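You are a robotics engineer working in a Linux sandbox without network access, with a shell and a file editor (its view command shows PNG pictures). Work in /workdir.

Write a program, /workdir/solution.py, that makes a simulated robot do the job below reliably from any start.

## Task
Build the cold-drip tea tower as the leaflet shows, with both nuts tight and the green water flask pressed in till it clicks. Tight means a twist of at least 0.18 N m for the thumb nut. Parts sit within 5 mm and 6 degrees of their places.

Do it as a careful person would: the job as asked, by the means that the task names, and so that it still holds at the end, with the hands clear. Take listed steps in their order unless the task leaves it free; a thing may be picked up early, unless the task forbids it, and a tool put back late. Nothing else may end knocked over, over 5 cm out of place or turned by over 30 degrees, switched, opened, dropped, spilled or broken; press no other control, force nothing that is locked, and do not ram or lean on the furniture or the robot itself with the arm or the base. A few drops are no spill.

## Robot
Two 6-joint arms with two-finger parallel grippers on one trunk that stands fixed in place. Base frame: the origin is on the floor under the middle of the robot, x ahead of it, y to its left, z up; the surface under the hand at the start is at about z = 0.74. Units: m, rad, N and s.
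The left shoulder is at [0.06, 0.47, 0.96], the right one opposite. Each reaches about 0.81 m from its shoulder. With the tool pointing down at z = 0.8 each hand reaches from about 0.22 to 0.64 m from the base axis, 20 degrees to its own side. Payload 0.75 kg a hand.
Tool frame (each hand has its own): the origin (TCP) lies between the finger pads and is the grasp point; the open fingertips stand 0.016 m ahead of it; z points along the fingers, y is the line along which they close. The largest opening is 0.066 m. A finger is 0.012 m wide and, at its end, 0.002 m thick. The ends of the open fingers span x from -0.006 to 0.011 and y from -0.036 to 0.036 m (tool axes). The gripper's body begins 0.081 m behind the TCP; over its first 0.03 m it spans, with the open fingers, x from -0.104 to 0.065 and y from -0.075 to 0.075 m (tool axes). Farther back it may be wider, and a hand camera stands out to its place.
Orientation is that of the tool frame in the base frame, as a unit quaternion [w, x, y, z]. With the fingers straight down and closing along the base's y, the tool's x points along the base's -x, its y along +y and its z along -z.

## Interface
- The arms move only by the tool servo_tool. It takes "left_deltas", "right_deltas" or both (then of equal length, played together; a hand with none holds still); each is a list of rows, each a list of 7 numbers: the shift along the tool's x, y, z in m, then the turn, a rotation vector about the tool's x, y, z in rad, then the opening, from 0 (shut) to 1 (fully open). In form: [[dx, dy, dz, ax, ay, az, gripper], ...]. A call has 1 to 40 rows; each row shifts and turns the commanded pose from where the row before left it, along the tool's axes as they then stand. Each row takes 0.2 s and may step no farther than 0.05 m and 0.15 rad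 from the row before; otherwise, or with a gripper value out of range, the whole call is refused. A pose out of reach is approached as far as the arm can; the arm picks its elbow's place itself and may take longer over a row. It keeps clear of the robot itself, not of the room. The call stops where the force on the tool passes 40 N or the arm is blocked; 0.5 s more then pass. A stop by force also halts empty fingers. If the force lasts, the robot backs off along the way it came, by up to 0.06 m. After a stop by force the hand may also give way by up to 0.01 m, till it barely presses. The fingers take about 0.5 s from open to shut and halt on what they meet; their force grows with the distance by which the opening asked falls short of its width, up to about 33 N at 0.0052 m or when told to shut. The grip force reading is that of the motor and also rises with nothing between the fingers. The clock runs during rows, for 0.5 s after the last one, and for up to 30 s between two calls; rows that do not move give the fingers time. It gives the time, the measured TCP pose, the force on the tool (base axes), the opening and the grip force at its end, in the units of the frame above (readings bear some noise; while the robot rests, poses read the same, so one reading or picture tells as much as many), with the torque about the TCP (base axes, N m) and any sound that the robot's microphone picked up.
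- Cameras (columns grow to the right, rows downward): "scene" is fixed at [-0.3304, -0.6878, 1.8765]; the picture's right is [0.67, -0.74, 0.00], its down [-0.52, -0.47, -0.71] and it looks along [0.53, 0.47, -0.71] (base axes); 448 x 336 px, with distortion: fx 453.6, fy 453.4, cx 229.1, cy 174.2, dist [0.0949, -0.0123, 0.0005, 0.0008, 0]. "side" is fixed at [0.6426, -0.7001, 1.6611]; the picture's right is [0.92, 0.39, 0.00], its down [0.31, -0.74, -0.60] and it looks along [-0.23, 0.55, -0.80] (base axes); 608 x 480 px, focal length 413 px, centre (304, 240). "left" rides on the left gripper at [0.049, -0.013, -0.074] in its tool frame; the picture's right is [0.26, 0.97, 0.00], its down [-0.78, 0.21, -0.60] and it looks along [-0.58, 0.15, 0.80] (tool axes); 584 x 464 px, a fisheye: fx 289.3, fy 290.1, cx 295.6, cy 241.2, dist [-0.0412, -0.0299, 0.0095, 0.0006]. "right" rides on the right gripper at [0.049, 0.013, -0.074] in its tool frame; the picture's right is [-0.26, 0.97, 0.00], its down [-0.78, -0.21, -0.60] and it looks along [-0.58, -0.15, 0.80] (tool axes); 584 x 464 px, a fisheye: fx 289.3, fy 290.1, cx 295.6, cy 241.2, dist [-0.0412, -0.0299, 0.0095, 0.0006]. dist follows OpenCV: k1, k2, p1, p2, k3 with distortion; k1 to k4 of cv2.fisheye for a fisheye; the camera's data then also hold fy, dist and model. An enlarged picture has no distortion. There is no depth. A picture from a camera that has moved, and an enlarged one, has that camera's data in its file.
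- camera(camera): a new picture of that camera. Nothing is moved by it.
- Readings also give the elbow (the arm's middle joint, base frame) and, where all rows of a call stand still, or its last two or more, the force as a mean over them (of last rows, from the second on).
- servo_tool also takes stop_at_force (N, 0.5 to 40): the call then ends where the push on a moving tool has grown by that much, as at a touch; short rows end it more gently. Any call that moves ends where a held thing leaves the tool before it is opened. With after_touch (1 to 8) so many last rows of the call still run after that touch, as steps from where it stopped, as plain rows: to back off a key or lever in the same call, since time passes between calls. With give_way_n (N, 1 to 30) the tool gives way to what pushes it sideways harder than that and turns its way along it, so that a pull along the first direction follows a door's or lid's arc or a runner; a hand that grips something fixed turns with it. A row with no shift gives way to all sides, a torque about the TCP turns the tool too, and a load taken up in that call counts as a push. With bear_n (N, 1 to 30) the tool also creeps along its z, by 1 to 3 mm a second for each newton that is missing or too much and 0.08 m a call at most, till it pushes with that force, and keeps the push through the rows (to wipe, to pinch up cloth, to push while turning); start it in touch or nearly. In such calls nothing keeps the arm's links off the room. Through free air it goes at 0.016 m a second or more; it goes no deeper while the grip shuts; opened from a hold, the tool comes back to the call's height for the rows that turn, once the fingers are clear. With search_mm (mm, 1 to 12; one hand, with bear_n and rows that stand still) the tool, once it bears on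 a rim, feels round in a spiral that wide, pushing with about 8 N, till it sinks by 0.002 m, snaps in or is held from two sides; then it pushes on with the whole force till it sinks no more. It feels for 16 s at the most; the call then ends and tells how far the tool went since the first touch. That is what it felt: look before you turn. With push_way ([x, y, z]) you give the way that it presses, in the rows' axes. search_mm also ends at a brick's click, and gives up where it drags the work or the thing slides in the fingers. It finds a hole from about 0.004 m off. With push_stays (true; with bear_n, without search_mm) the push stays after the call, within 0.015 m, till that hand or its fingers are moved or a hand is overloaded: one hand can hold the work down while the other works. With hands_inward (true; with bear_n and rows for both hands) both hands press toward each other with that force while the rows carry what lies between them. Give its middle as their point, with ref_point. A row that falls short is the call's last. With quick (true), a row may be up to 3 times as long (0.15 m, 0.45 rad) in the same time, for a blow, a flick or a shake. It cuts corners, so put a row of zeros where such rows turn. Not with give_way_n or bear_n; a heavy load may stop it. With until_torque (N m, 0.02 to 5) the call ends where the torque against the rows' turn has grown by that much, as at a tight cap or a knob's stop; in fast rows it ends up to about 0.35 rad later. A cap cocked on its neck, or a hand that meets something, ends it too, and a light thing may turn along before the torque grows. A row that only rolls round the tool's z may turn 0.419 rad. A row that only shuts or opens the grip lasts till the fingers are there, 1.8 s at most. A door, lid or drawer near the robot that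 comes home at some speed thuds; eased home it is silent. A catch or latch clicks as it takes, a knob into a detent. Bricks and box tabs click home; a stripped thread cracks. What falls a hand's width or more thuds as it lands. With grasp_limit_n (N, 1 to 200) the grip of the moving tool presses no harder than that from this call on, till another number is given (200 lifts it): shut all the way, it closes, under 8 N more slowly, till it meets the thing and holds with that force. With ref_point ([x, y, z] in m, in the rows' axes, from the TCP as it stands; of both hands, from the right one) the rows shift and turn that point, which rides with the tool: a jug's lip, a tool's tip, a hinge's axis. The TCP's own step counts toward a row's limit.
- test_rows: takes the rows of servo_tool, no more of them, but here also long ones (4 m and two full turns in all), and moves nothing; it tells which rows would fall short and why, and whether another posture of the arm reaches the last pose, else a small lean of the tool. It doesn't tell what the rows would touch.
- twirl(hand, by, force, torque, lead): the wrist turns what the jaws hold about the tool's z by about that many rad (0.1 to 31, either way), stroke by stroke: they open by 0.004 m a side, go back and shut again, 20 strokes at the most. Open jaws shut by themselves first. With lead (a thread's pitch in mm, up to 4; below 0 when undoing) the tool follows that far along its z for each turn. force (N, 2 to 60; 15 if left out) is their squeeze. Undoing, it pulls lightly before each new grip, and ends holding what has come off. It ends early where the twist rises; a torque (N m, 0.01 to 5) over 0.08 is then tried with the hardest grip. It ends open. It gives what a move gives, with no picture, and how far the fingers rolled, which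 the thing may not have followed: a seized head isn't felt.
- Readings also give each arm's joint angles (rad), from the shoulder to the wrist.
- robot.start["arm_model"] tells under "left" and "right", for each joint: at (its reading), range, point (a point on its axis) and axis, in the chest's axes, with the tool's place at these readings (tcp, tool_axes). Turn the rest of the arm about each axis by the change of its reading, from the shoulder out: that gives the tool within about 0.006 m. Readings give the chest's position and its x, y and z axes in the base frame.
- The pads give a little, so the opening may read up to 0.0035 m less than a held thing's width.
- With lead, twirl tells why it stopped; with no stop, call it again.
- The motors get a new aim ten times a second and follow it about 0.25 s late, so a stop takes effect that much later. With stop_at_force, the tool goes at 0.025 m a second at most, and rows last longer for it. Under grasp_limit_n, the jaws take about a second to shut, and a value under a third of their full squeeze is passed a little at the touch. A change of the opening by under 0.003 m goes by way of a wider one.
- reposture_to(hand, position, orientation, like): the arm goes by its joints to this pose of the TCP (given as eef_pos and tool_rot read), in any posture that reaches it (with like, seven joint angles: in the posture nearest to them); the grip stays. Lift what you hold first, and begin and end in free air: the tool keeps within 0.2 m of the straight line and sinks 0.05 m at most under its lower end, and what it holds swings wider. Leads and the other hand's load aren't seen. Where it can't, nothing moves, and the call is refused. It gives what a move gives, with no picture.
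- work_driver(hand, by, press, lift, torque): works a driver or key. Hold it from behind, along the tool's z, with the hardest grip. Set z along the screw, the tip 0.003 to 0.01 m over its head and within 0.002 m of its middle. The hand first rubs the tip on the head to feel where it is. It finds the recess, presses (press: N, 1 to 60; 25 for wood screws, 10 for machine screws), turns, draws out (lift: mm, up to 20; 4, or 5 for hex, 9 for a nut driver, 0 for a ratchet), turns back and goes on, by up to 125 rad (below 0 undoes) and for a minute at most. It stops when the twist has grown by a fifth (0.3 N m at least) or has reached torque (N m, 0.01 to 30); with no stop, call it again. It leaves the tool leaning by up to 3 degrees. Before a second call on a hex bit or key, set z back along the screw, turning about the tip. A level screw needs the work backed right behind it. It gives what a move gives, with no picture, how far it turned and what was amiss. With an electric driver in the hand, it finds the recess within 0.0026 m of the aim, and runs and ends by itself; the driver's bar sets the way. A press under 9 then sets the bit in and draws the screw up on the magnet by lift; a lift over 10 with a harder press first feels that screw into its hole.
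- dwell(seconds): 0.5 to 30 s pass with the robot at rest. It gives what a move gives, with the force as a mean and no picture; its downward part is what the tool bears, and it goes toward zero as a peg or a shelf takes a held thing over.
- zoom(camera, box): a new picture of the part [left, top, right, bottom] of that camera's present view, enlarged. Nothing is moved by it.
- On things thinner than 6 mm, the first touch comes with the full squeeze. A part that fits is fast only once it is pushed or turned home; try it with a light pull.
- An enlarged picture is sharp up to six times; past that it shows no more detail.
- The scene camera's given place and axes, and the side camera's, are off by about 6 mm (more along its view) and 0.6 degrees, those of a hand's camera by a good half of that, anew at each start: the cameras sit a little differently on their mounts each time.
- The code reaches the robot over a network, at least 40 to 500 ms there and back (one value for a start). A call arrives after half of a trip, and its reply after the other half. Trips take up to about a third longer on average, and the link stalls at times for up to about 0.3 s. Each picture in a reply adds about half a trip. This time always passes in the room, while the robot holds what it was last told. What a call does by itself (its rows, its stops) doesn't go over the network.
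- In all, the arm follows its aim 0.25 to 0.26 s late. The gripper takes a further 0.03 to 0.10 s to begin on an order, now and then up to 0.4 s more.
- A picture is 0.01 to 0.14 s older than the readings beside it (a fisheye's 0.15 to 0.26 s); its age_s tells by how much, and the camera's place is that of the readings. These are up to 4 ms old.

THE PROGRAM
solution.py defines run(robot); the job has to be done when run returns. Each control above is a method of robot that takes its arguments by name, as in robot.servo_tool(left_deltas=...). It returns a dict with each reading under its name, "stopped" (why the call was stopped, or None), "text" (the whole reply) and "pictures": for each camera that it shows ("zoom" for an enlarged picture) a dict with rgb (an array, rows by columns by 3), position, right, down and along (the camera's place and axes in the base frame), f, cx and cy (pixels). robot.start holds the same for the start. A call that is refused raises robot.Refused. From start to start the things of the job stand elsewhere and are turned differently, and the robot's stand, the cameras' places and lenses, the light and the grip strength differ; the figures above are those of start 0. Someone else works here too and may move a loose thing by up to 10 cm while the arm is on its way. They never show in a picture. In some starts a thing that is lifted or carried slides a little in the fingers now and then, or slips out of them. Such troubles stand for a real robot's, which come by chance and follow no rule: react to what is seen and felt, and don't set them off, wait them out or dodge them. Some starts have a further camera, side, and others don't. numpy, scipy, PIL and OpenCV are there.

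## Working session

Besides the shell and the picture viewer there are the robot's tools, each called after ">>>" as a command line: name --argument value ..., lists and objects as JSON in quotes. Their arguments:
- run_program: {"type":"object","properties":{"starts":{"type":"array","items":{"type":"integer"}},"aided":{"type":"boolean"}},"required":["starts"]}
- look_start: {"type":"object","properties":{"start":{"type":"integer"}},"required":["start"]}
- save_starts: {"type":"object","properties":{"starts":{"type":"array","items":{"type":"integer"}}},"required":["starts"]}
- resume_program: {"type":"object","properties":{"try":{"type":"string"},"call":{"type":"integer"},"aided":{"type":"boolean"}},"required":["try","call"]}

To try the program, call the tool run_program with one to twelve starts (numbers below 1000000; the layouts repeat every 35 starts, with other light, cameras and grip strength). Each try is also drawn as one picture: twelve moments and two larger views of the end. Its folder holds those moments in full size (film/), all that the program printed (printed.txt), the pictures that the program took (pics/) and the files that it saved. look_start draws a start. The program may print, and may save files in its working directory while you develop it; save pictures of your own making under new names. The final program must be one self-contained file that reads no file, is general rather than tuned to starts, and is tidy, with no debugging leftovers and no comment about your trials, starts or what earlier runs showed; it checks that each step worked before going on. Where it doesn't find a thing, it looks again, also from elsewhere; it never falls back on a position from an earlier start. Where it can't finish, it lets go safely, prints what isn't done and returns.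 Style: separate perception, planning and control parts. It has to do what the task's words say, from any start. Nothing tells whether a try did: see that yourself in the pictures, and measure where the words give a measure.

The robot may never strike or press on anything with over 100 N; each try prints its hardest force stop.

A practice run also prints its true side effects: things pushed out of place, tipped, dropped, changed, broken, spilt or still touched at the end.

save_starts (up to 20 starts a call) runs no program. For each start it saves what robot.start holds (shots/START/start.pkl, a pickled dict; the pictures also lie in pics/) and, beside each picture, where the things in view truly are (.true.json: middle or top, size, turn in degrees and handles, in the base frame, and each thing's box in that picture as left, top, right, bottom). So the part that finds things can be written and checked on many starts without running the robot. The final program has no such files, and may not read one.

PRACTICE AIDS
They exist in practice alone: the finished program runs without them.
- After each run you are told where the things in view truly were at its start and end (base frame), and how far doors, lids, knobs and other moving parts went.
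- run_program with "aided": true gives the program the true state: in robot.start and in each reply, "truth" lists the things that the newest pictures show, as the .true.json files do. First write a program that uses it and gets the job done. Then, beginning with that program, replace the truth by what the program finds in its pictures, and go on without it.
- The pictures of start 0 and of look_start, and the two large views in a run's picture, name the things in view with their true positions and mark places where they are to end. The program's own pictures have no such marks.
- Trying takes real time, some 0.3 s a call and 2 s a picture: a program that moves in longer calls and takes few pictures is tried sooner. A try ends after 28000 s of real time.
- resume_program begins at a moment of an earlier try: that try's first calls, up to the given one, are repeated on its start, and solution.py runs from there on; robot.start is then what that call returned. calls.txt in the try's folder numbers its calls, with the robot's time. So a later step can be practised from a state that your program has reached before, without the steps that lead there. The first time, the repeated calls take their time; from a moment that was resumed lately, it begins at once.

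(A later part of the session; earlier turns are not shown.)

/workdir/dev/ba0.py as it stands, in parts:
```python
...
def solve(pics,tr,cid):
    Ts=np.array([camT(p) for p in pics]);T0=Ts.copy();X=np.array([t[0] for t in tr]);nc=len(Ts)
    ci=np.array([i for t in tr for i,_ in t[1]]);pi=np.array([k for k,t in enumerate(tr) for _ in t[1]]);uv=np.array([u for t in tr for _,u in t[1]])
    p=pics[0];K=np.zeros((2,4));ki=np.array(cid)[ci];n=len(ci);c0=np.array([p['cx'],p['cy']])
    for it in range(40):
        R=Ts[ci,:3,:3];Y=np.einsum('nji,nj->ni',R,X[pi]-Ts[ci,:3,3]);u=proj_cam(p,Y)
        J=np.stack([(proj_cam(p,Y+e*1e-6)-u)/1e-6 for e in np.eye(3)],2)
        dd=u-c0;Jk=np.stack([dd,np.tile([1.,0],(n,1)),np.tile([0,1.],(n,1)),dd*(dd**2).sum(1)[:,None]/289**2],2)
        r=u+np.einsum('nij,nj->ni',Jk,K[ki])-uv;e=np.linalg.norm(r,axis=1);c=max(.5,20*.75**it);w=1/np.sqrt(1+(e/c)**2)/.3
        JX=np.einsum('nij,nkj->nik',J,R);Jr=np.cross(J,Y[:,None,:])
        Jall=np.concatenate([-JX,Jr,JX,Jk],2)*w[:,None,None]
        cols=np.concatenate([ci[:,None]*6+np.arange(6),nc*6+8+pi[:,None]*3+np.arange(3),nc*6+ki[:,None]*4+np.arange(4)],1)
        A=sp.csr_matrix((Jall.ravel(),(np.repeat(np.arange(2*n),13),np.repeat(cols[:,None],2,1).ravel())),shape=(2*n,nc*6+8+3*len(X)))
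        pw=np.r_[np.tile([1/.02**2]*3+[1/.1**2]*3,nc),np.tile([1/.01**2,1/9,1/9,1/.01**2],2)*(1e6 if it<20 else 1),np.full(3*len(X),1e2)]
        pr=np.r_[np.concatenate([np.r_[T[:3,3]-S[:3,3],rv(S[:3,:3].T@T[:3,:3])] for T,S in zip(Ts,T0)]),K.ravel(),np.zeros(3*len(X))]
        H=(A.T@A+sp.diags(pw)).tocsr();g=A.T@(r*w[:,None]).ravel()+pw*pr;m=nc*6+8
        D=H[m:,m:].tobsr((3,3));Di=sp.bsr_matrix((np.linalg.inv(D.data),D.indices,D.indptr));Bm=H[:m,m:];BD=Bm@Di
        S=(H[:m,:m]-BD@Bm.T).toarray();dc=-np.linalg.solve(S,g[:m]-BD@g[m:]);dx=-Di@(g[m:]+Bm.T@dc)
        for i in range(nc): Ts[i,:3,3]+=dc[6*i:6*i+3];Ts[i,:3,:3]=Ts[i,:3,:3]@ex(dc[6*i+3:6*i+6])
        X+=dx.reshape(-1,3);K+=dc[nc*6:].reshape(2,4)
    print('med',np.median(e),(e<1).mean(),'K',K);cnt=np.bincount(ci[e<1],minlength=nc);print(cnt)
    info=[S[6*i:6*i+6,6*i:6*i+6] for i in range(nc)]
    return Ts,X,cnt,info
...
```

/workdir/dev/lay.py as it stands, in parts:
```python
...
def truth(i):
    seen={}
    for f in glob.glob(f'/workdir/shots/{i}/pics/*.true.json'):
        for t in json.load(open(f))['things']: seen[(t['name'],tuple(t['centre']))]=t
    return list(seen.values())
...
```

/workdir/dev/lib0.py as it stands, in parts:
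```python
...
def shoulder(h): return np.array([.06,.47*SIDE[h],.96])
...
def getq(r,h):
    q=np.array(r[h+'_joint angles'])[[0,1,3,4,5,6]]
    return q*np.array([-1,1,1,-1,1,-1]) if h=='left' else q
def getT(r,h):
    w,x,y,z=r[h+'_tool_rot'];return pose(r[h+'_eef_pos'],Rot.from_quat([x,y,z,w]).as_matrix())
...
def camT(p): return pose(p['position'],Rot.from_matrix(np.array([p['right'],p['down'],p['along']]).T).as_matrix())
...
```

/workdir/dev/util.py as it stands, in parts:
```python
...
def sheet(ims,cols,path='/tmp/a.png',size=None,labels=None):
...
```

```bash
mkdir -p /workdir/src; cd /workdir/src; cat > 10_geometry.py <<'E'
"""Builds the cold-drip tea tower with two arms.

Geometry    rigid motions, the arms' kinematics and the shapes of the parts
Perception  self-calibration of the arms; finding and measuring parts in pictures
Planning    grasps, placements and collision-free paths
Control     accurate motion of the soft arms
Job         the leaflet's steps, each one checked before the next
"""
import itertools

import cv2
import numpy as np
import scipy.sparse as sparse
from scipy.sparse.csgraph import connected_components
from scipy.spatial.transform import Rotation

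# ======================================================================================
# Geometry: rigid motions
# ======================================================================================

MM = 1e-3
TABLE_Z = 0.74
UP = np.array([0.0, 0.0, 1.0])


def turn(vector):
    """Rotation matrix of a rotation vector."""
    return cv2.Rodrigues(np.array(vector, float))[0]


def turn_of(matrix):
    """Rotation vector of a rotation matrix."""
    return Rotation.from_matrix(matrix).as_rotvec()


def about_x(angle):
    c, s = np.cos(angle), np.sin(angle)
    return np.array([[1, 0, 0], [0, c, -s], [0, s, c]])


def about_y(angle):
    c, s = np.cos(angle), np.sin(angle)
    return np.array([[c, 0, s], [0, 1, 0], [-s, 0, c]])


def about_z(angle):
    c, s = np.cos(angle), np.sin(angle)
    return np.array([[c, -s, 0], [s, c, 0], [0, 0, 1]])


def pose(position=(0, 0, 0), rotation=None):
    result = np.eye(4)
    result[:3, 3] = position
    if rotation is not None:
        result[:3, :3] = rotation
    return result


def inverse(frame):
    return pose(-frame[:3, :3].T @ frame[:3, 3], frame[:3, :3].T)


def carry(frame, points):
    """Points given in `frame`, expressed in its parent frame."""
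    return np.asarray(points) @ frame[:3, :3].T + frame[:3, 3]


def within(frame, points):
    """Points given in the parent frame, expressed in `frame`."""
    return (np.asarray(points) - frame[:3, 3]) @ frame[:3, :3]


def nudged(frame, twist):
    """`frame` shifted by twist[:3] and turned about its origin by twist[3:] (parent axes)."""
    return pose(frame[:3, 3] + twist[:3], turn(twist[3:]) @ frame[:3, :3])


def difference(frame, reference):
    """The twist that nudges `reference` into `frame`."""
    return np.r_[frame[:3, 3] - reference[:3, 3], turn_of(frame[:3, :3] @ reference[:3, :3].T)]


def raised(frame, height):
    return pose(UP * height) @ frame


def length(vectors):
    return np.linalg.norm(vectors, axis=-1)


def unit(vectors):
    return vectors / (length(vectors)[..., None] + 1e-12)


def wrap(angle, period=2 * np.pi):
    return (angle + period / 2) % period - period / 2


def heading(vector):
    return np.arctan2(vector[1], vector[0])


# ======================================================================================
# Geometry: the arms
# ======================================================================================

SIDES = {"left": 1, "right": -1}
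UPPER_ARM = np.array([0.05955, 0.0, 0.3])
FOREARM = 0.3
HAND_LENGTH = 0.1998
JOINT_LOW = np.array([-3.054, -1.815, 0.035, -3.054, -1.833, -3.054])
JOINT_HIGH = np.array([3.054, 1.222, 3.107, 3.054, 2.199, 3.054])
FULL_GAP = 0.066


class Chain:
    """One arm's kinematics: as its motors tell it, and as it truly is.

    `errors` holds the shift (3) and turn (3) of the shoulder, the zero errors of joints
    2 to 6 (5) and the shift (3) and turn (3) of the camera on its mount.
    """

    ERROR_SPREAD = np.array([0.01] * 3 + [0.012] * 5 + [0.05] * 3 + [0.004] * 3 + [0.005] * 3)

    def __init__(self, side, shoulder, mount):
        self.side = side
        self.shoulder = np.array(shoulder, float)
        self.mount = mount
        self.errors = np.zeros(len(self.ERROR_SPREAD))

    def links(self, q):
        """A point on each joint's axis, the axes and the tool pose, by the motors."""
        waist = about_z(q[0])
        upper = waist @ about_y(q[1])
        fore = upper @ about_y(q[2])
        roll = fore @ about_z(q[3])
        tool = roll @ about_y(q[4]) @ about_z(q[5])
        elbow = self.shoulder + upper @ UPPER_ARM
        wrist = elbow + fore[:, 2] * FOREARM
        points = np.array([self.shoulder, self.shoulder, elbow, wrist, wrist, wrist])
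        axes = np.array([UP, upper[:, 1], fore[:, 1], fore[:, 2], roll[:, 1], tool[:, 2]])
        return points, axes, pose(wrist + tool[:, 2] * HAND_LENGTH, tool)

    def motor_pose(self, q):
        return self.links(q)[2]

    def motor_joints(self, tool, flipped=False):
        """Joint angles (elbow up) for a tool pose by the motors; None if out of reach."""
        wrist = tool[:3, 3] - HAND_LENGTH * tool[:3, 2] - self.shoulder
        span, upper = length(wrist), length(UPPER_ARM)
        if not 0.05 < span < upper + FOREARM:
            return None
        crook = np.arctan2(UPPER_ARM[0], UPPER_ARM[2])
        waist = heading(wrist)
        lean = (np.arctan2(length(wrist[:2]), wrist[2]) - crook
                - np.arccos((upper ** 2 + span ** 2 - FOREARM ** 2) / (2 * upper * span)))
        bend = crook + np.arccos((span ** 2 - upper ** 2 - FOREARM ** 2) / (2 * upper * FOREARM))
        rest = (about_z(waist) @ about_y(lean + bend)).T @ tool[:3, :3]
        s = -1 if flipped else 1
        return np.array([waist, lean, bend, np.arctan2(s * rest[1, 2], s * rest[0, 2]),
                         s * np.arccos(np.clip(rest[2, 2], -1, 1)),
                         np.arctan2(s * rest[2, 1], -s * rest[2, 0])])

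    def jacobian(self, q, point=(0, 0, 0)):
        """Twist of a point of the tool for each joint's turn."""
        points, axes, tool = self.links(q)
        return np.vstack([np.cross(axes, carry(tool, point) - points).T, axes.T])

    def base(self):
        rotation = turn(self.errors[3:6])
        return pose(self.shoulder + self.errors[:3] - rotation @ self.shoulder, rotation)

    def zero_errors(self):
        return np.r_[0, self.errors[6:11]]

    def tool(self, q):
        """Where the tool truly is at these readings."""
        return self.base() @ self.motor_pose(q + self.zero_errors())

    def joints(self, tool, flipped=False):
        """The readings at which the tool truly has this pose; None if out of reach."""
        q = self.motor_joints(inverse(self.base()) @ tool, flipped)
        return None if q is None else q - self.zero_errors()

    def eye(self):
        """The camera's true pose in the tool frame."""
        return nudged(self.mount, self.errors[11:])

    def camera(self, q):
        return self.tool(q) @ self.eye()

    def camera_jacobian(self, q):
        """Twist of the camera for a change of each of the errors."""
        points, axes, tool = self.links(q + self.zero_errors())
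        base = self.base()
        tool = base @ tool
        points = carry(base, np.vstack([[self.shoulder] * 3, points[1:]]))
        axes = np.vstack([np.eye(3), axes[1:] @ base[:3, :3].T])
        result = np.zeros((6, len(self.errors)))
        result[:3, :3] = np.eye(3)
        result[:3, 3:11] = np.cross(axes, (tool @ self.eye())[:3, 3] - points).T
        result[3:, 3:11] = axes.T
        result[:3, 11:14] = result[3:, 14:17] = tool[:3, :3]
        return result


E
cat > 30_camera.py <<'E'
# ======================================================================================
# Perception: pictures
# ======================================================================================

class View:
    """A picture of a hand's camera, with the arm's readings when it was taken."""

    def __init__(self, picture, chain, q, gap):
        self.rgb = picture["rgb"]
        self.focal = np.array([picture["f"], picture.get("fy", picture["f"])])
        self.centre = np.array([picture["cx"], picture["cy"]]) - 0.5
        self.fisheye = picture["dist"] if picture.get("model") == "fisheye" else None
        self.chain, self.q, self.gap = chain, q, gap
        self.size = np.array(self.rgb.shape[1::-1])
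        self.update()

    def update(self):
        """Follows a change of the arm's calibration."""
        self.pose = self.chain.camera(self.q)
        self.tool = self.chain.tool(self.q)
        self.free = self._free_pixels()

    def _bent(self, angle):
        k, square = self.fisheye, angle * angle
        return angle * (1 + square * (k[0] + square * (k[1] + square * (k[2] + square * k[3]))))

    def pixels_of(self, local):
        """Pixels of points in the camera's frame."""
        if self.fisheye is None:
            flat = local[..., :2] / np.maximum(local[..., 2:], 1e-3)
        else:
            radius = length(local[..., :2])[..., None] + 1e-12
            angle = np.minimum(np.arctan2(radius, local[..., 2:]), 1.5)
            flat = local[..., :2] * self._bent(angle) / radius
        return flat * self.focal + self.centre

    def project(self, points):
        return self.pixels_of(within(self.pose, points))

    def slopes(self, points):
        """Pixels of points, and their change (n, 2, 3) with the points' places."""
        pixels = self.project(points)
        return pixels, np.stack([(self.project(points + step) - pixels) / 1e-5
                                 for step in np.eye(3) * 1e-5], -1)

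    def bearings(self, pixels):
        """Unit rays through pixels, in the camera's frame."""
        flat = (pixels - self.centre) / self.focal
        if self.fisheye is None:
            return unit(np.c_[flat, np.ones(len(flat))])
        table = np.linspace(0, 1.5, 600)
        angle = np.interp(length(flat), self._bent(table), table)
        return np.c_[unit(flat) * np.sin(angle)[:, None], np.cos(angle)]

    def shows(self, pixels):
        """Which pixels lie in the picture and clear of the fingers."""
        at = np.clip(np.rint(pixels), 0, self.size - 1).astype(int)
        return self.free[at[..., 1], at[..., 0]] > 0

    def _free_pixels(self):
        free = np.zeros(self.rgb.shape[:2], np.uint8)
        if self.fisheye is None:
            free[:] = 255
        else:
            cv2.circle(free, tuple(int(c) for c in self.centre), int(0.96 * self.focal[0]), 255, -1)
        for hull in finger_hulls(self.gap):
            local = within(self.chain.eye(), hull)
            local = local[local[:, 2] > 0.15 * length(local)]
            if len(local) > 2:
                cv2.fillConvexPoly(free, cv2.convexHull(self.pixels_of(local).astype(np.int32)), 0)
        free[[0, -1]] = free[:, [0, -1]] = 0
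        return cv2.erode(free, np.ones((9, 9), np.uint8))


# ======================================================================================
# Perception: self-calibration of the arms
# ======================================================================================

class Calibration:
    """Finds both arms' errors from what their cameras see of the still room."""

    def __init__(self, chains):
        self.chains = list(chains)
        self.width = len(Chain.ERROR_SPREAD)
        self.mean = np.zeros(self.width * len(self.chains))
        self.information = np.diag(np.tile(Chain.ERROR_SPREAD ** -2, len(self.chains)))

    def values(self):
        return np.concatenate([chain.errors for chain in self.chains])

    def shift(self, step, views):
        for chain, part in zip(self.chains, step.reshape(-1, self.width)):
            chain.errors = chain.errors + part
        for view in views:
            view.update()

    def jacobian(self, view):
        """Twist of the view's camera for a change of each error of both arms."""
        result = np.zeros((6, len(self.mean)))
        first = self.chains.index(view.chain) * self.width
        result[:, first:first + self.width] = view.chain.camera_jacobian(view.q)
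        return result

    def solve(self, views):
        """Calibrates; returns the least number of agreeing sightings that an arm has."""
        found = [self._features(view) for view in views]
        owner = np.concatenate([np.full(len(at), i) for i, (at, _) in enumerate(found)])
        rays = np.vstack([view.bearings(at) for view, (at, _) in zip(views, found)])
        pairs = self._matches([descriptors for _, descriptors in found])
        pairs = self._fit_pairs(views, owner, rays, pairs)
        seen = owner[self._fit_tracks(views, owner, rays, pairs)]
        return min(sum(views[i].chain is chain for i in seen) for chain in self.chains)

    @staticmethod
    def _features(view):
        grey = (np.sqrt(cv2.cvtColor(view.rgb, cv2.COLOR_RGB2GRAY) / 255) * 255).astype(np.uint8)
        sift = cv2.SIFT_create(1200, 3, 0.012, 10, 1.3, enable_precise_upscale=True)
        keys, descriptors = sift.detectAndCompute(grey, cv2.erode(view.free, np.ones((25, 25))))
        if len(keys) < 2:
            return np.zeros((2, 2)), np.zeros((2, 128), np.float32)
        descriptors = np.sqrt(descriptors / (descriptors.sum(1, keepdims=True) + 1e-6))
        return np.array([key.pt for key in keys]), descriptors

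    @staticmethod
    def _matches(descriptors):
        first = np.cumsum([0] + [len(d) for d in descriptors])
        pairs = []
        for i, j in itertools.combinations(range(len(descriptors)), 2):
            alike = descriptors[i] @ descriptors[j].T
            rows, best = np.arange(len(alike)), alike.argmax(1)
            top = alike[rows, best]
            mutual = alike.max(0)[best] == top
            alike[rows, best] = 0
            good = mutual & (1 - top < 0.6 * (1 - alike.max(1)))
            if good.sum() >= 15:
                pairs.append(np.c_[first[i] + rows[good], first[j] + best[good]])
        return np.vstack(pairs) if pairs else np.zeros((0, 2), int)

    def _state(self, views):
        poses = np.array([view.pose for view in views])
        return poses[:, :3, 3], poses[:, :3, :3], np.array([self.jacobian(v) for v in views])

    def _fit_pairs(self, views, owner, rays, pairs):
        """Makes the two rays of each match meet; returns the matches for which they do."""
        i, j = owner[pairs.T]
        for tolerance in np.geomspace(0.1, 0.002, 22):
            places, axes, slopes = self._state(views)
            a, b = np.einsum("nij,nj->ni", axes[owner], rays)[pairs.T]
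            line = places[j] - places[i]
            across_a, across_b, normal = np.cross(line, a), np.cross(line, b), np.cross(a, b)
            norm = np.hypot(length(across_a), length(across_b)) + 1e-3
            miss = (line * normal).sum(1) / norm
            by_line = normal - (miss / norm)[:, None] * (np.cross(a, across_a) + np.cross(b, across_b))
            rows = (np.einsum("nk,nkp->np", np.c_[-by_line, np.cross(across_b, a)], slopes[i])
                    + np.einsum("nk,nkp->np", np.c_[by_line, np.cross(b, across_a)], slopes[j]))
            rows /= norm[:, None]
            weighted = rows.T / (tolerance ** 2 + miss ** 2) / 4
            pull = weighted @ miss + self.information @ (self.values() - self.mean)
            self.shift(-np.linalg.solve(weighted @ rows + self.information, pull), views)
        return pairs[np.abs(miss) < 0.004]

    def _fit_tracks(self, views, owner, rays, pairs):
        """Bundle adjustment; returns the features that agree with the result."""
        graph = sparse.coo_matrix((np.ones(len(pairs)), pairs.T), (len(rays),) * 2)
        label = connected_components(graph, directed=False)[1]
        used = np.flatnonzero(np.bincount(label)[label] >= 3)
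        if len(used) < 30:
            return used
        track = np.unique(label[used], return_inverse=True)[1]
        gather = sparse.csr_matrix((np.ones(len(used)), (track, np.arange(len(used)))))
        owner, rays = owner[used], rays[used]

        def by_track(terms):
            return (gather @ terms.reshape(len(used), -1)).reshape(-1, *terms.shape[1:])

        places, axes, _ = self._state(views)
        ray = np.einsum("nij,nj->ni", axes[owner], rays)
        across = np.eye(3) * 1.000001 - ray[:, :, None] * ray[:, None]
        points = np.linalg.solve(by_track(across), by_track(across @ places[owner, :, None]))[..., 0]
        for tolerance in np.r_[np.geomspace(0.006, 0.0015, 8), [0.0015] * 4]:
            places, axes, slopes = self._state(views)
            sight = points[track] - places[owner]
            way = unit(sight)
            miss = way - np.einsum("nij,nj->ni", axes[owner], rays)
            weight = (length(sight) > 0.08) / (0.003 * (1 + (length(miss) / tolerance) ** 2 / 2))
            by_point = (np.eye(3) - way[:, :, None] * way[:, None]) / length(sight)[:, None, None]
            by_camera = np.concatenate([-by_point, np.cross(np.eye(3), way[:, None])], 2)
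            by_error = weight[:, None, None] * by_camera @ slopes[owner]
            by_point, weighted = weight[:, None, None] * by_point, weight[:, None] * miss
            spread = np.linalg.inv(by_track(by_point @ by_point) + np.eye(3))
            coupling = by_track(by_point @ by_error)
            point_pull = by_track(by_point @ weighted[..., None])
            flat, reduced = by_error.reshape(-1, len(self.mean)), spread @ coupling
            information = (self.information + flat.T @ flat
                           - np.einsum("nip,niq->pq", coupling, reduced))
            pull = (self.information @ (self.values() - self.mean) + flat.T @ weighted.ravel()
                    - np.einsum("nip,ni->p", reduced, point_pull[..., 0]))
            step = -np.linalg.solve(information, pull)
            points -= (spread @ point_pull)[..., 0] + reduced @ step
            self.shift(step, views)
        self.mean, self.information = self.values(), information
        agree = length(miss) < 0.004
        self.landmarks = points[by_track(agree * 1.0) >= 4]
        return used[agree]


E
cat > 20_parts.py <<'E'
def finger_hulls(gap):
    out=[]
    for s in (1,-1):
        c=np.array([[x,s*(gap/2+y),z] for z,xs,ys in ((.016,(-.006,.006),(0,.003)),(-.06,(-.02,.04),(.008,.03)),(-.08,(-.02,.03),(.008,.03))) for x in xs for y in ys])
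        t=np.linspace(0,1,8)[:,None,None,None];out.append((c[:,None]*t+c[None]*(1-t)).reshape(-1,3))
    return out
E
cat > ../dev/build.sh <<'E'
cd /workdir; cat src/[1-8]*.py > dev/sol.py
E
cat > ../dev/old.py <<'E'
"loads the early data sets into the real classes"
import pickle,sol as S,numpy as np,lib0 as L0
from sol import *
np.set_printoptions(precision=2,suppress=True,linewidth=170)
def chains(start):
    out={}
    for h in SIDES:
        M=inverse(L0.getT(start,h))@L0.camT(start['pictures'][h]);M[:3,3]=[.0485,-.0129*SIDES[h],-.074]
        out[h]=Chain(h,L0.shoulder(h),M)
        out[h].off=start['pictures'][h]['position']-(L0.getT(start,h)@M)[:3,3]
    return out
def mkview(ch,pic,flip=False,gap=.066):
    return View(pic,ch,ch.motor_joints(pose(-ch.off)@L0.camT(pic)@inverse(ch.mount),flip),gap)
def load(run):
    d=pickle.load(open(f'/workdir/runs/{run}/log.pkl','rb'));C=chains(d['start'])
    for e in d['log']:
        fl=L0.getq(e['r'],e['h'])[4]<0
        e['view']=mkview(C[e['h']],e['pic'],fl)
        if 'zoom' in e: e['zview']=mkview(C[e['h']],e['zoom'],fl)
    return d,C
E
cd ../dev; sh build.sh; export OMP_NUM_THREADS=1; python3 -c "
from old import *
import time
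np.set_printoptions(precision=1)
for run in ('004_start6','004_start16'):
  d,C=load(run);V=[e['view'] for e in d['log']];ref=None
  for sub in (V[::2],V[::4],V[1::4],V[3::4],V[1::6]):
    for c in C.values(): c.errors*=0
    for v in V: v.update()
    cal=Calibration(C.values());t=time.time();n=cal.solve(sub)
    print(len(sub),n,round(time.time()-t,1),cal.values()[:17]*1e3)
    P=np.array([v.chain.tool(v.q)[:3,3] for v in V])
    if ref is None: ref=P;print(' sd',np.sqrt(np.diag(np.linalg.inv(cal.information)))[:17]*1e3)
    else:
        R,_=Rotation.align_vectors(ref-ref.mean(0),P-P.mean(0));print('   tcp rms',(R.apply(P-P.mean(0))-ref+ref.mean(0)).std(0)*1e3)
"
```

```text
36 2139 5.8 [-4.9  1.3 -1.7  1.4  6.1 -9.1 -0.7 -1.1 72.6 49.3 61.2 -3.1  2.2  5.9 -2.1 -1.9  0.5]
 sd [7.7 6.9 7.7 7.4 8.4 7.3 2.  1.  0.3 0.4 5.  0.4 0.4 0.4 0.6 0.9 5. ]
18 602 2.5 [-4.8 -2.  -2.   1.   3.7 -4.8  4.  -2.1 70.3 51.5 65.5 -2.8  3.5  5.8  0.8  0.1  0.4]
   tcp rms [0.5 1.8 0.3]
18 760 2.3 [-4.1 -0.3 -2.9  1.3  8.9 -7.8 -8.9  2.  72.8 51.8 66.3 -1.7  1.8  4.6 -1.8 -3.2  0.6]
   tcp rms [0.7 0.6 0.6]
18 527 2.4 [ -4.6  -0.4  -0.7   0.1   9.7 -10.7  -9.9   5.8  70.6  49.   60.   -2.6   2.3   6.3  -2.6  -2.3   0.5]
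   tcp rms [0.4 1.4 0.9]
12 168 1.5 [-3.9 -0.3 -1.6  0.4  4.4 -5.6  3.9 -1.9 72.  49.1 63.6 -2.2  1.1  4.9  0.7  0.4  0.6]
   tcp rms [0.8 0.7 0.6]
36 4080 6.8 [  3.9   0.6   0.9   1.8  -3.3   1.8   4.6   2.1  12.4   7.5 -12.2   1.1  -0.1  -0.7   3.5   3.9  -0.1]
 sd [7.6 6.8 7.7 7.4 8.3 7.3 1.  0.4 0.1 0.2 5.  0.2 0.3 0.2 0.3 0.4 5. ]
18 1309 2.7 [  4.1   0.3   0.8   1.8  -4.    1.5   4.    3.5  12.4   7.5 -11.3   0.9   0.2  -1.1   3.8   4.   -0.1]
   tcp rms [0.1 0.4 0.1]
18 1094 2.4 [  5.2   0.8   1.2  -0.   -2.8   2.3   6.9   3.3  11.7   6.4 -11.7   0.6  -0.6  -1.2   2.9   3.9  -0.1]
   tcp rms [0.7 0.4 0.4]
18 718 2.3 [  3.8   1.6   0.8   0.8  -3.3  -0.    6.9  -0.1  12.    8.4 -14.8   1.3   0.4  -0.8   2.6   3.5  -0.2]
   tcp rms [0.3 0.2 0.2]
12 151 1.4 [  4.4  -0.8   0.3   2.5  -1.9   2.3   1.8   4.9  11.9   7.8 -14.6   1.3  -0.4  -1.    1.7   3.1  -0.1]
   tcp rms [0.4 1.  0.3]
```

```bash
cd /workdir/src; cat > 15_shapes.py <<'E'
# ======================================================================================
# Geometry: solids (dimensions are given in mm and kept in m)
# ======================================================================================

def circle(radius, height, step, centre=(0, 0)):
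    """Points and tangents round a level circle."""
    angle = np.linspace(0, 2 * np.pi, max(12, int(2 * np.pi * radius / step)), endpoint=False)
    c, s, zero = np.cos(angle), np.sin(angle), np.zeros(len(angle))
    return np.c_[centre[0] + radius * c, centre[1] + radius * s, zero + height], np.c_[-s, c, zero]


def stretch(start, end, step):
    """Points and tangents along a straight line."""
    start, way = np.asarray(start, float), np.subtract(end, start)
    count = max(1, round(length(way) / step))
    return start + (np.arange(count)[:, None] + 0.5) / count * way, np.tile(unit(way), (count, 1))


def joined(lines):
    return tuple(np.vstack(part) for part in zip(*lines))


class Lathe:
    """A solid of revolution about z; its profile is a closed chain of (radius, height)."""

    CELL, BORDER = 0.25 * MM, 12 * MM

    def __init__(self, *profile):
        self.profile = np.array(profile, float) * MM
        self.low = np.array([0, self.profile[:, 1].min() - self.BORDER])
        cells = np.ceil((self.profile.max(0) + self.BORDER - self.low) / self.CELL).astype(int)
        whole = np.where(self.profile[:, :1] > 0, self.profile, self.profile - [0.1, 0])
        inside = np.zeros(cells[::-1], np.uint8)
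        cv2.fillPoly(inside, [np.rint((whole - self.low) / self.CELL).astype(np.int32)], 1)
        self.field = self.CELL * (cv2.distanceTransform(1 - inside, cv2.DIST_L2, 0) + inside
                                  - cv2.distanceTransform(inside, cv2.DIST_L2, 0)).T

    def distance(self, points):
        at = (np.stack([np.hypot(points[..., 0], points[..., 1]), points[..., 2]], -1)
              - self.low) / self.CELL
        near = np.clip(at, 0, np.array(self.field.shape) - 1)
        cell = np.rint(near).astype(int)
        return self.field[cell[..., 0], cell[..., 1]] + length(at - near) * self.CELL

    def edges(self, eye, step):
        """Creases and outlines as seen from `eye`, hidden ones too."""
        lines = []
        for before, (r, z), after in zip(np.roll(self.profile, 1, 0), self.profile,
                                         np.roll(self.profile, -1, 0)):
            if r > 3 * MM and unit((r, z) - before) @ unit(after - (r, z)) < 0.8:
                lines.append(circle(r, z, step))
            if abs(after[1] - z) > 1.5 * MM and min(r, after[0]) > 0:
                cosine = (r + (after[0] - r) * (eye[2] - z) / (after[1] - z)) / length(eye[:2])
                for side in (1, -1) if abs(cosine) < 0.95 else ():
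                    way = about_z(heading(eye) + side * np.arccos(cosine))[:, 0]
                    lines.append(stretch(way * r + UP * z, way * after[0] + UP * after[1], step))
        return joined(lines)

    def skin(self, step):
        rings = [self.profile] + [stretch(a, b, step)[0] for a, b in
                                  itertools.pairwise(self.profile) if length(a - b) > step]
        return np.vstack([circle(r, z, step)[0] for r, z in np.vstack(rings)])


class Ball:
    def __init__(self, radius):
        self.radius = radius * MM
        self.centre = UP * self.radius

    def distance(self, points):
        return length(points - self.centre) - self.radius

    def edges(self, eye, step):
        way, inset = unit(eye - self.centre), self.radius ** 2 / length(eye - self.centre)
        axes = about_z(heading(way)) @ about_y(np.arccos(way[2]))
        points, tangents = circle(np.sqrt(max(self.radius ** 2 - inset ** 2, 0)), inset, step)
        return points @ axes.T + self.centre, tangents @ axes.T

    def skin(self, step):
        return np.vstack([circle(self.radius * np.sin(a), self.radius * (1 - np.cos(a)), step)[0]
                          for a in np.linspace(0, np.pi, 7)])


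class Prism:
    """An upright prism on a rounded rectangle (or circle), with bevelled ends."""

    def __init__(self, size, heights, corner=0.0, x=0.0, bevel=0.0):
        self.half = np.array(size, float) * MM / 2
        self.heights = np.array(heights, float) * MM
        self.corner, self.bevel = corner * MM, bevel * MM
        self.centre = np.array([x * MM, 0])

    def distance(self, points):
        over = np.abs(points[..., :2] - self.centre) - self.half + self.corner
        flat = length(np.maximum(over, 0)) + np.minimum(over.max(-1), 0) - self.corner
        high = np.abs(points[..., 2] - self.heights.mean()) - np.ptp(self.heights) / 2
        flat, high = flat + self.bevel, high + self.bevel
        return (np.hypot(np.maximum(flat, 0), np.maximum(high, 0))
                + np.minimum(np.maximum(flat, high), 0) - self.bevel)

    def corners(self):
        return self.centre + (self.half - self.corner) * [[1, 1], [-1, 1], [-1, -1], [1, -1]]

    def rim(self, height, step):
        lines, corners = [], self.corners()
        for k, (here, ahead) in enumerate(zip(corners, np.roll(corners, -1, 0))):
            if self.corner > 2 * MM:
                points, tangents = circle(self.corner, height, step, here)
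                quarter = np.arange(len(points)) * 4 // len(points) == k
                lines.append((points[quarter], tangents[quarter]))
            if length(ahead - here) > MM:
                out = about_z((k + 1) * np.pi / 2)[:2, 0] * self.corner
                lines.append(stretch([*here + out, height], [*ahead + out, height], step))
        return joined(lines)

    def edges(self, eye, step):
        lines = []
        for height, end in zip(self.heights, (-UP, UP)):
            points, tangents = self.rim(height, step)
            diagonal = np.cross(tangents, UP) + end
            graze = unit(np.cross(tangents, eye - points))
            graze *= np.sign((graze * diagonal).sum(1))[:, None]
            outline = (graze * diagonal).sum(1, keepdims=True) > 1
            lines.append((points + self.bevel * (np.where(outline, graze, unit(diagonal)) - diagonal),
                          tangents))
        for corner, signs in zip(self.corners(), ([1, 1], [-1, 1], [-1, -1], [1, -1])):
            graze = unit(eye[:2] - corner)[::-1] * [1, -1]
            graze *= np.sign(graze @ signs)
            if graze @ signs > 1 or self.corner <= 2 * MM:
                at = corner + self.corner * (graze if graze @ signs > 1 else unit(np.array(signs)))
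                lines.append(stretch([*at, self.heights[0]], [*at, self.heights[1]], step))
        return joined(lines)

    def skin(self, step):
        levels = np.linspace(*self.heights, 2 + int(np.ptp(self.heights) / step))
        return np.vstack([self.rim(z, step)[0] for z in levels])


def bore(diameter, heights, x=0.0):
    return Prism((diameter, diameter), heights, diameter / 2, x)


class Placed:
    """A solid set at a pose."""

    def __init__(self, solid, frame):
        self.solid, self.frame = solid, frame

    def distance(self, points):
        return self.solid.distance(within(self.frame, points))

    def edges(self, eye, step):
        points, tangents = self.solid.edges(within(self.frame, eye), step)
        return carry(self.frame, points), tangents @ self.frame[:3, :3].T

    def skin(self, step):
        return carry(self.frame, self.solid.skin(step))


class Shape:
    """Solids joined, less holes. Its origin is the middle of its foot, with z up."""

    def __init__(self, *solids, holes=()):
        self.solids, self.holes = solids, tuple(holes)
        self.skin = np.vstack([solid.skin(9 * MM) for solid in solids])
        self.middle = (self.skin.min(0) + self.skin.max(0)) / 2 * UP
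        self.height = self.skin[:, 2].max()
        self.reach = length(self.skin - self.middle).max()

    def distance(self, points):
        return np.max([np.min([solid.distance(points) for solid in self.solids], 0)]
                      + [-hole.distance(points) for hole in self.holes], 0)

    def edges(self, eye, step):
        """Points and tangents of the edges that show from `eye`."""
        points, tangents = joined([solid.edges(eye, step) for solid in self.solids + self.holes])
        keep = np.abs(self.distance(points)) < 0.6 * MM
        keep[keep] = ~self.hides(points[keep], eye, -0.2 * MM)
        return points[keep], tangents[keep]

    def hides(self, points, eye, margin):
        """For which points the line to the eye comes within `margin` of the shape."""
        way = unit(eye - points)
        ahead = ((self.middle - points) * way).sum(1)
        chord = (self.reach + 3 * MM) ** 2 - length(self.middle - points) ** 2 + ahead ** 2
        chord = np.sqrt(np.maximum(chord, 0))
        along = np.maximum(ahead - chord, 1.5 * MM)
        last = np.minimum(ahead + chord, length(eye - points))
        hidden = np.zeros(len(points), bool)
        live = np.flatnonzero(along < last)
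        while len(live):
            ladder = along[live, None] + np.arange(8) * 1.2 * MM
            gap = self.distance(points[live, None] + way[live, None] * ladder[..., None]) - margin
            hidden[live] = gap.min(1) < 0
            along[live] = ladder[:, -1] + np.maximum(gap[:, -1], 1.2 * MM)
            live = live[~hidden[live] & (along[live] < last[live])]
        return hidden


E
cat > ../dev/load5.py <<'E'
from old import *
import glob,json,lay
def pic(f):
    p={k:(np.array(v) if isinstance(v,list) else v) for k,v in json.load(open(f[:-3]+'json')).items()};p['rgb']=cv2.imread(f)[...,::-1].copy();return p
def load5():
    start=pickle.load(open('/workdir/shots/18/start.pkl','rb'));C=chains(start);log=[]
    fs=sorted(glob.glob('/workdir/runs/005_start18/pics/*.png'))
    for a,b in zip(fs,fs[1:]):
        if 'zoom' in b:
            h=a.split('_')[-1][:-4];log.append(dict(h=h,view=mkview(C[h],pic(a)),zview=mkview(C[h],pic(b)),id=b[-12:-9]))
    return dict(log=log[:-2]),C
if __name__=='__main__':
  for s,(d,C) in ((18,load5()),(17,load('006_start17')),(12,load('006_start12'))):
    cal=Calibration(C.values());print(cal.solve([e['view'] for e in d['log']]),cal.values()*1e3)
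    for e in d['log']: e['zview'].update()
    pickle.dump((d,C,cal,lay.truth(s)),open(f'/workdir/dev/set{s}.pkl','wb'))
E
cd ../dev; sh build.sh; export OMP_NUM_THREADS=1; python3 load5.py; python3 -c "
from old import *;from util import *
d,C,cal,T=pickle.load(open('set18.pkl','rb'))
L={e['id']:e for e in d['log']}
d7=pickle.load(open('set17.pkl','rb'))[0]
ims=[L[k]['zview'].rgb for k in ('055','065','076','083','006','143')]+[d7['log'][i]['zview'].rgb for i in (7,18)]
sheet([(255*(i[::-1,::-1][50:530,80:560]/255.)**.7).astype(np.uint8) for i in ims],4)
"
```

```text
1145 [ -5.02  -0.61  -1.09   2.42   3.33  -6.45  -3.66  -3.96  63.55   6.71  10.86  -3.01   2.24   4.36  -0.14 -11.16  -0.     5.02   0.61   1.09  -0.94  -3.33  -0.35  -3.33
   7.49  45.91 -18.19 -95.15  -0.81   1.42  -2.3    3.87   0.54  -1.08]
436 [  0.58  -0.16  -0.4   -0.46  -0.23   0.3    7.12  -4.15 -36.16   7.64  37.01   2.19   0.74  -0.83  -3.32  -4.89   0.27  -0.59   0.16   0.4    1.     0.23   0.49   1.58
   0.56   4.83  20.68 -85.04  -3.6   -0.37   0.81  -2.19   1.02  -0.9 ]
23 [ -0.    -0.    -0.     0.     0.    -0.    -1.84   8.03  77.95   0.42 -52.93   1.24   0.19   1.56   0.24  -4.13  -0.57   0.     0.     0.     0.    -0.     0.     0.
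  -0.14  23.8   -9.45  14.49  -0.01   0.09   0.38   0.25  -0.03   0.14]
```

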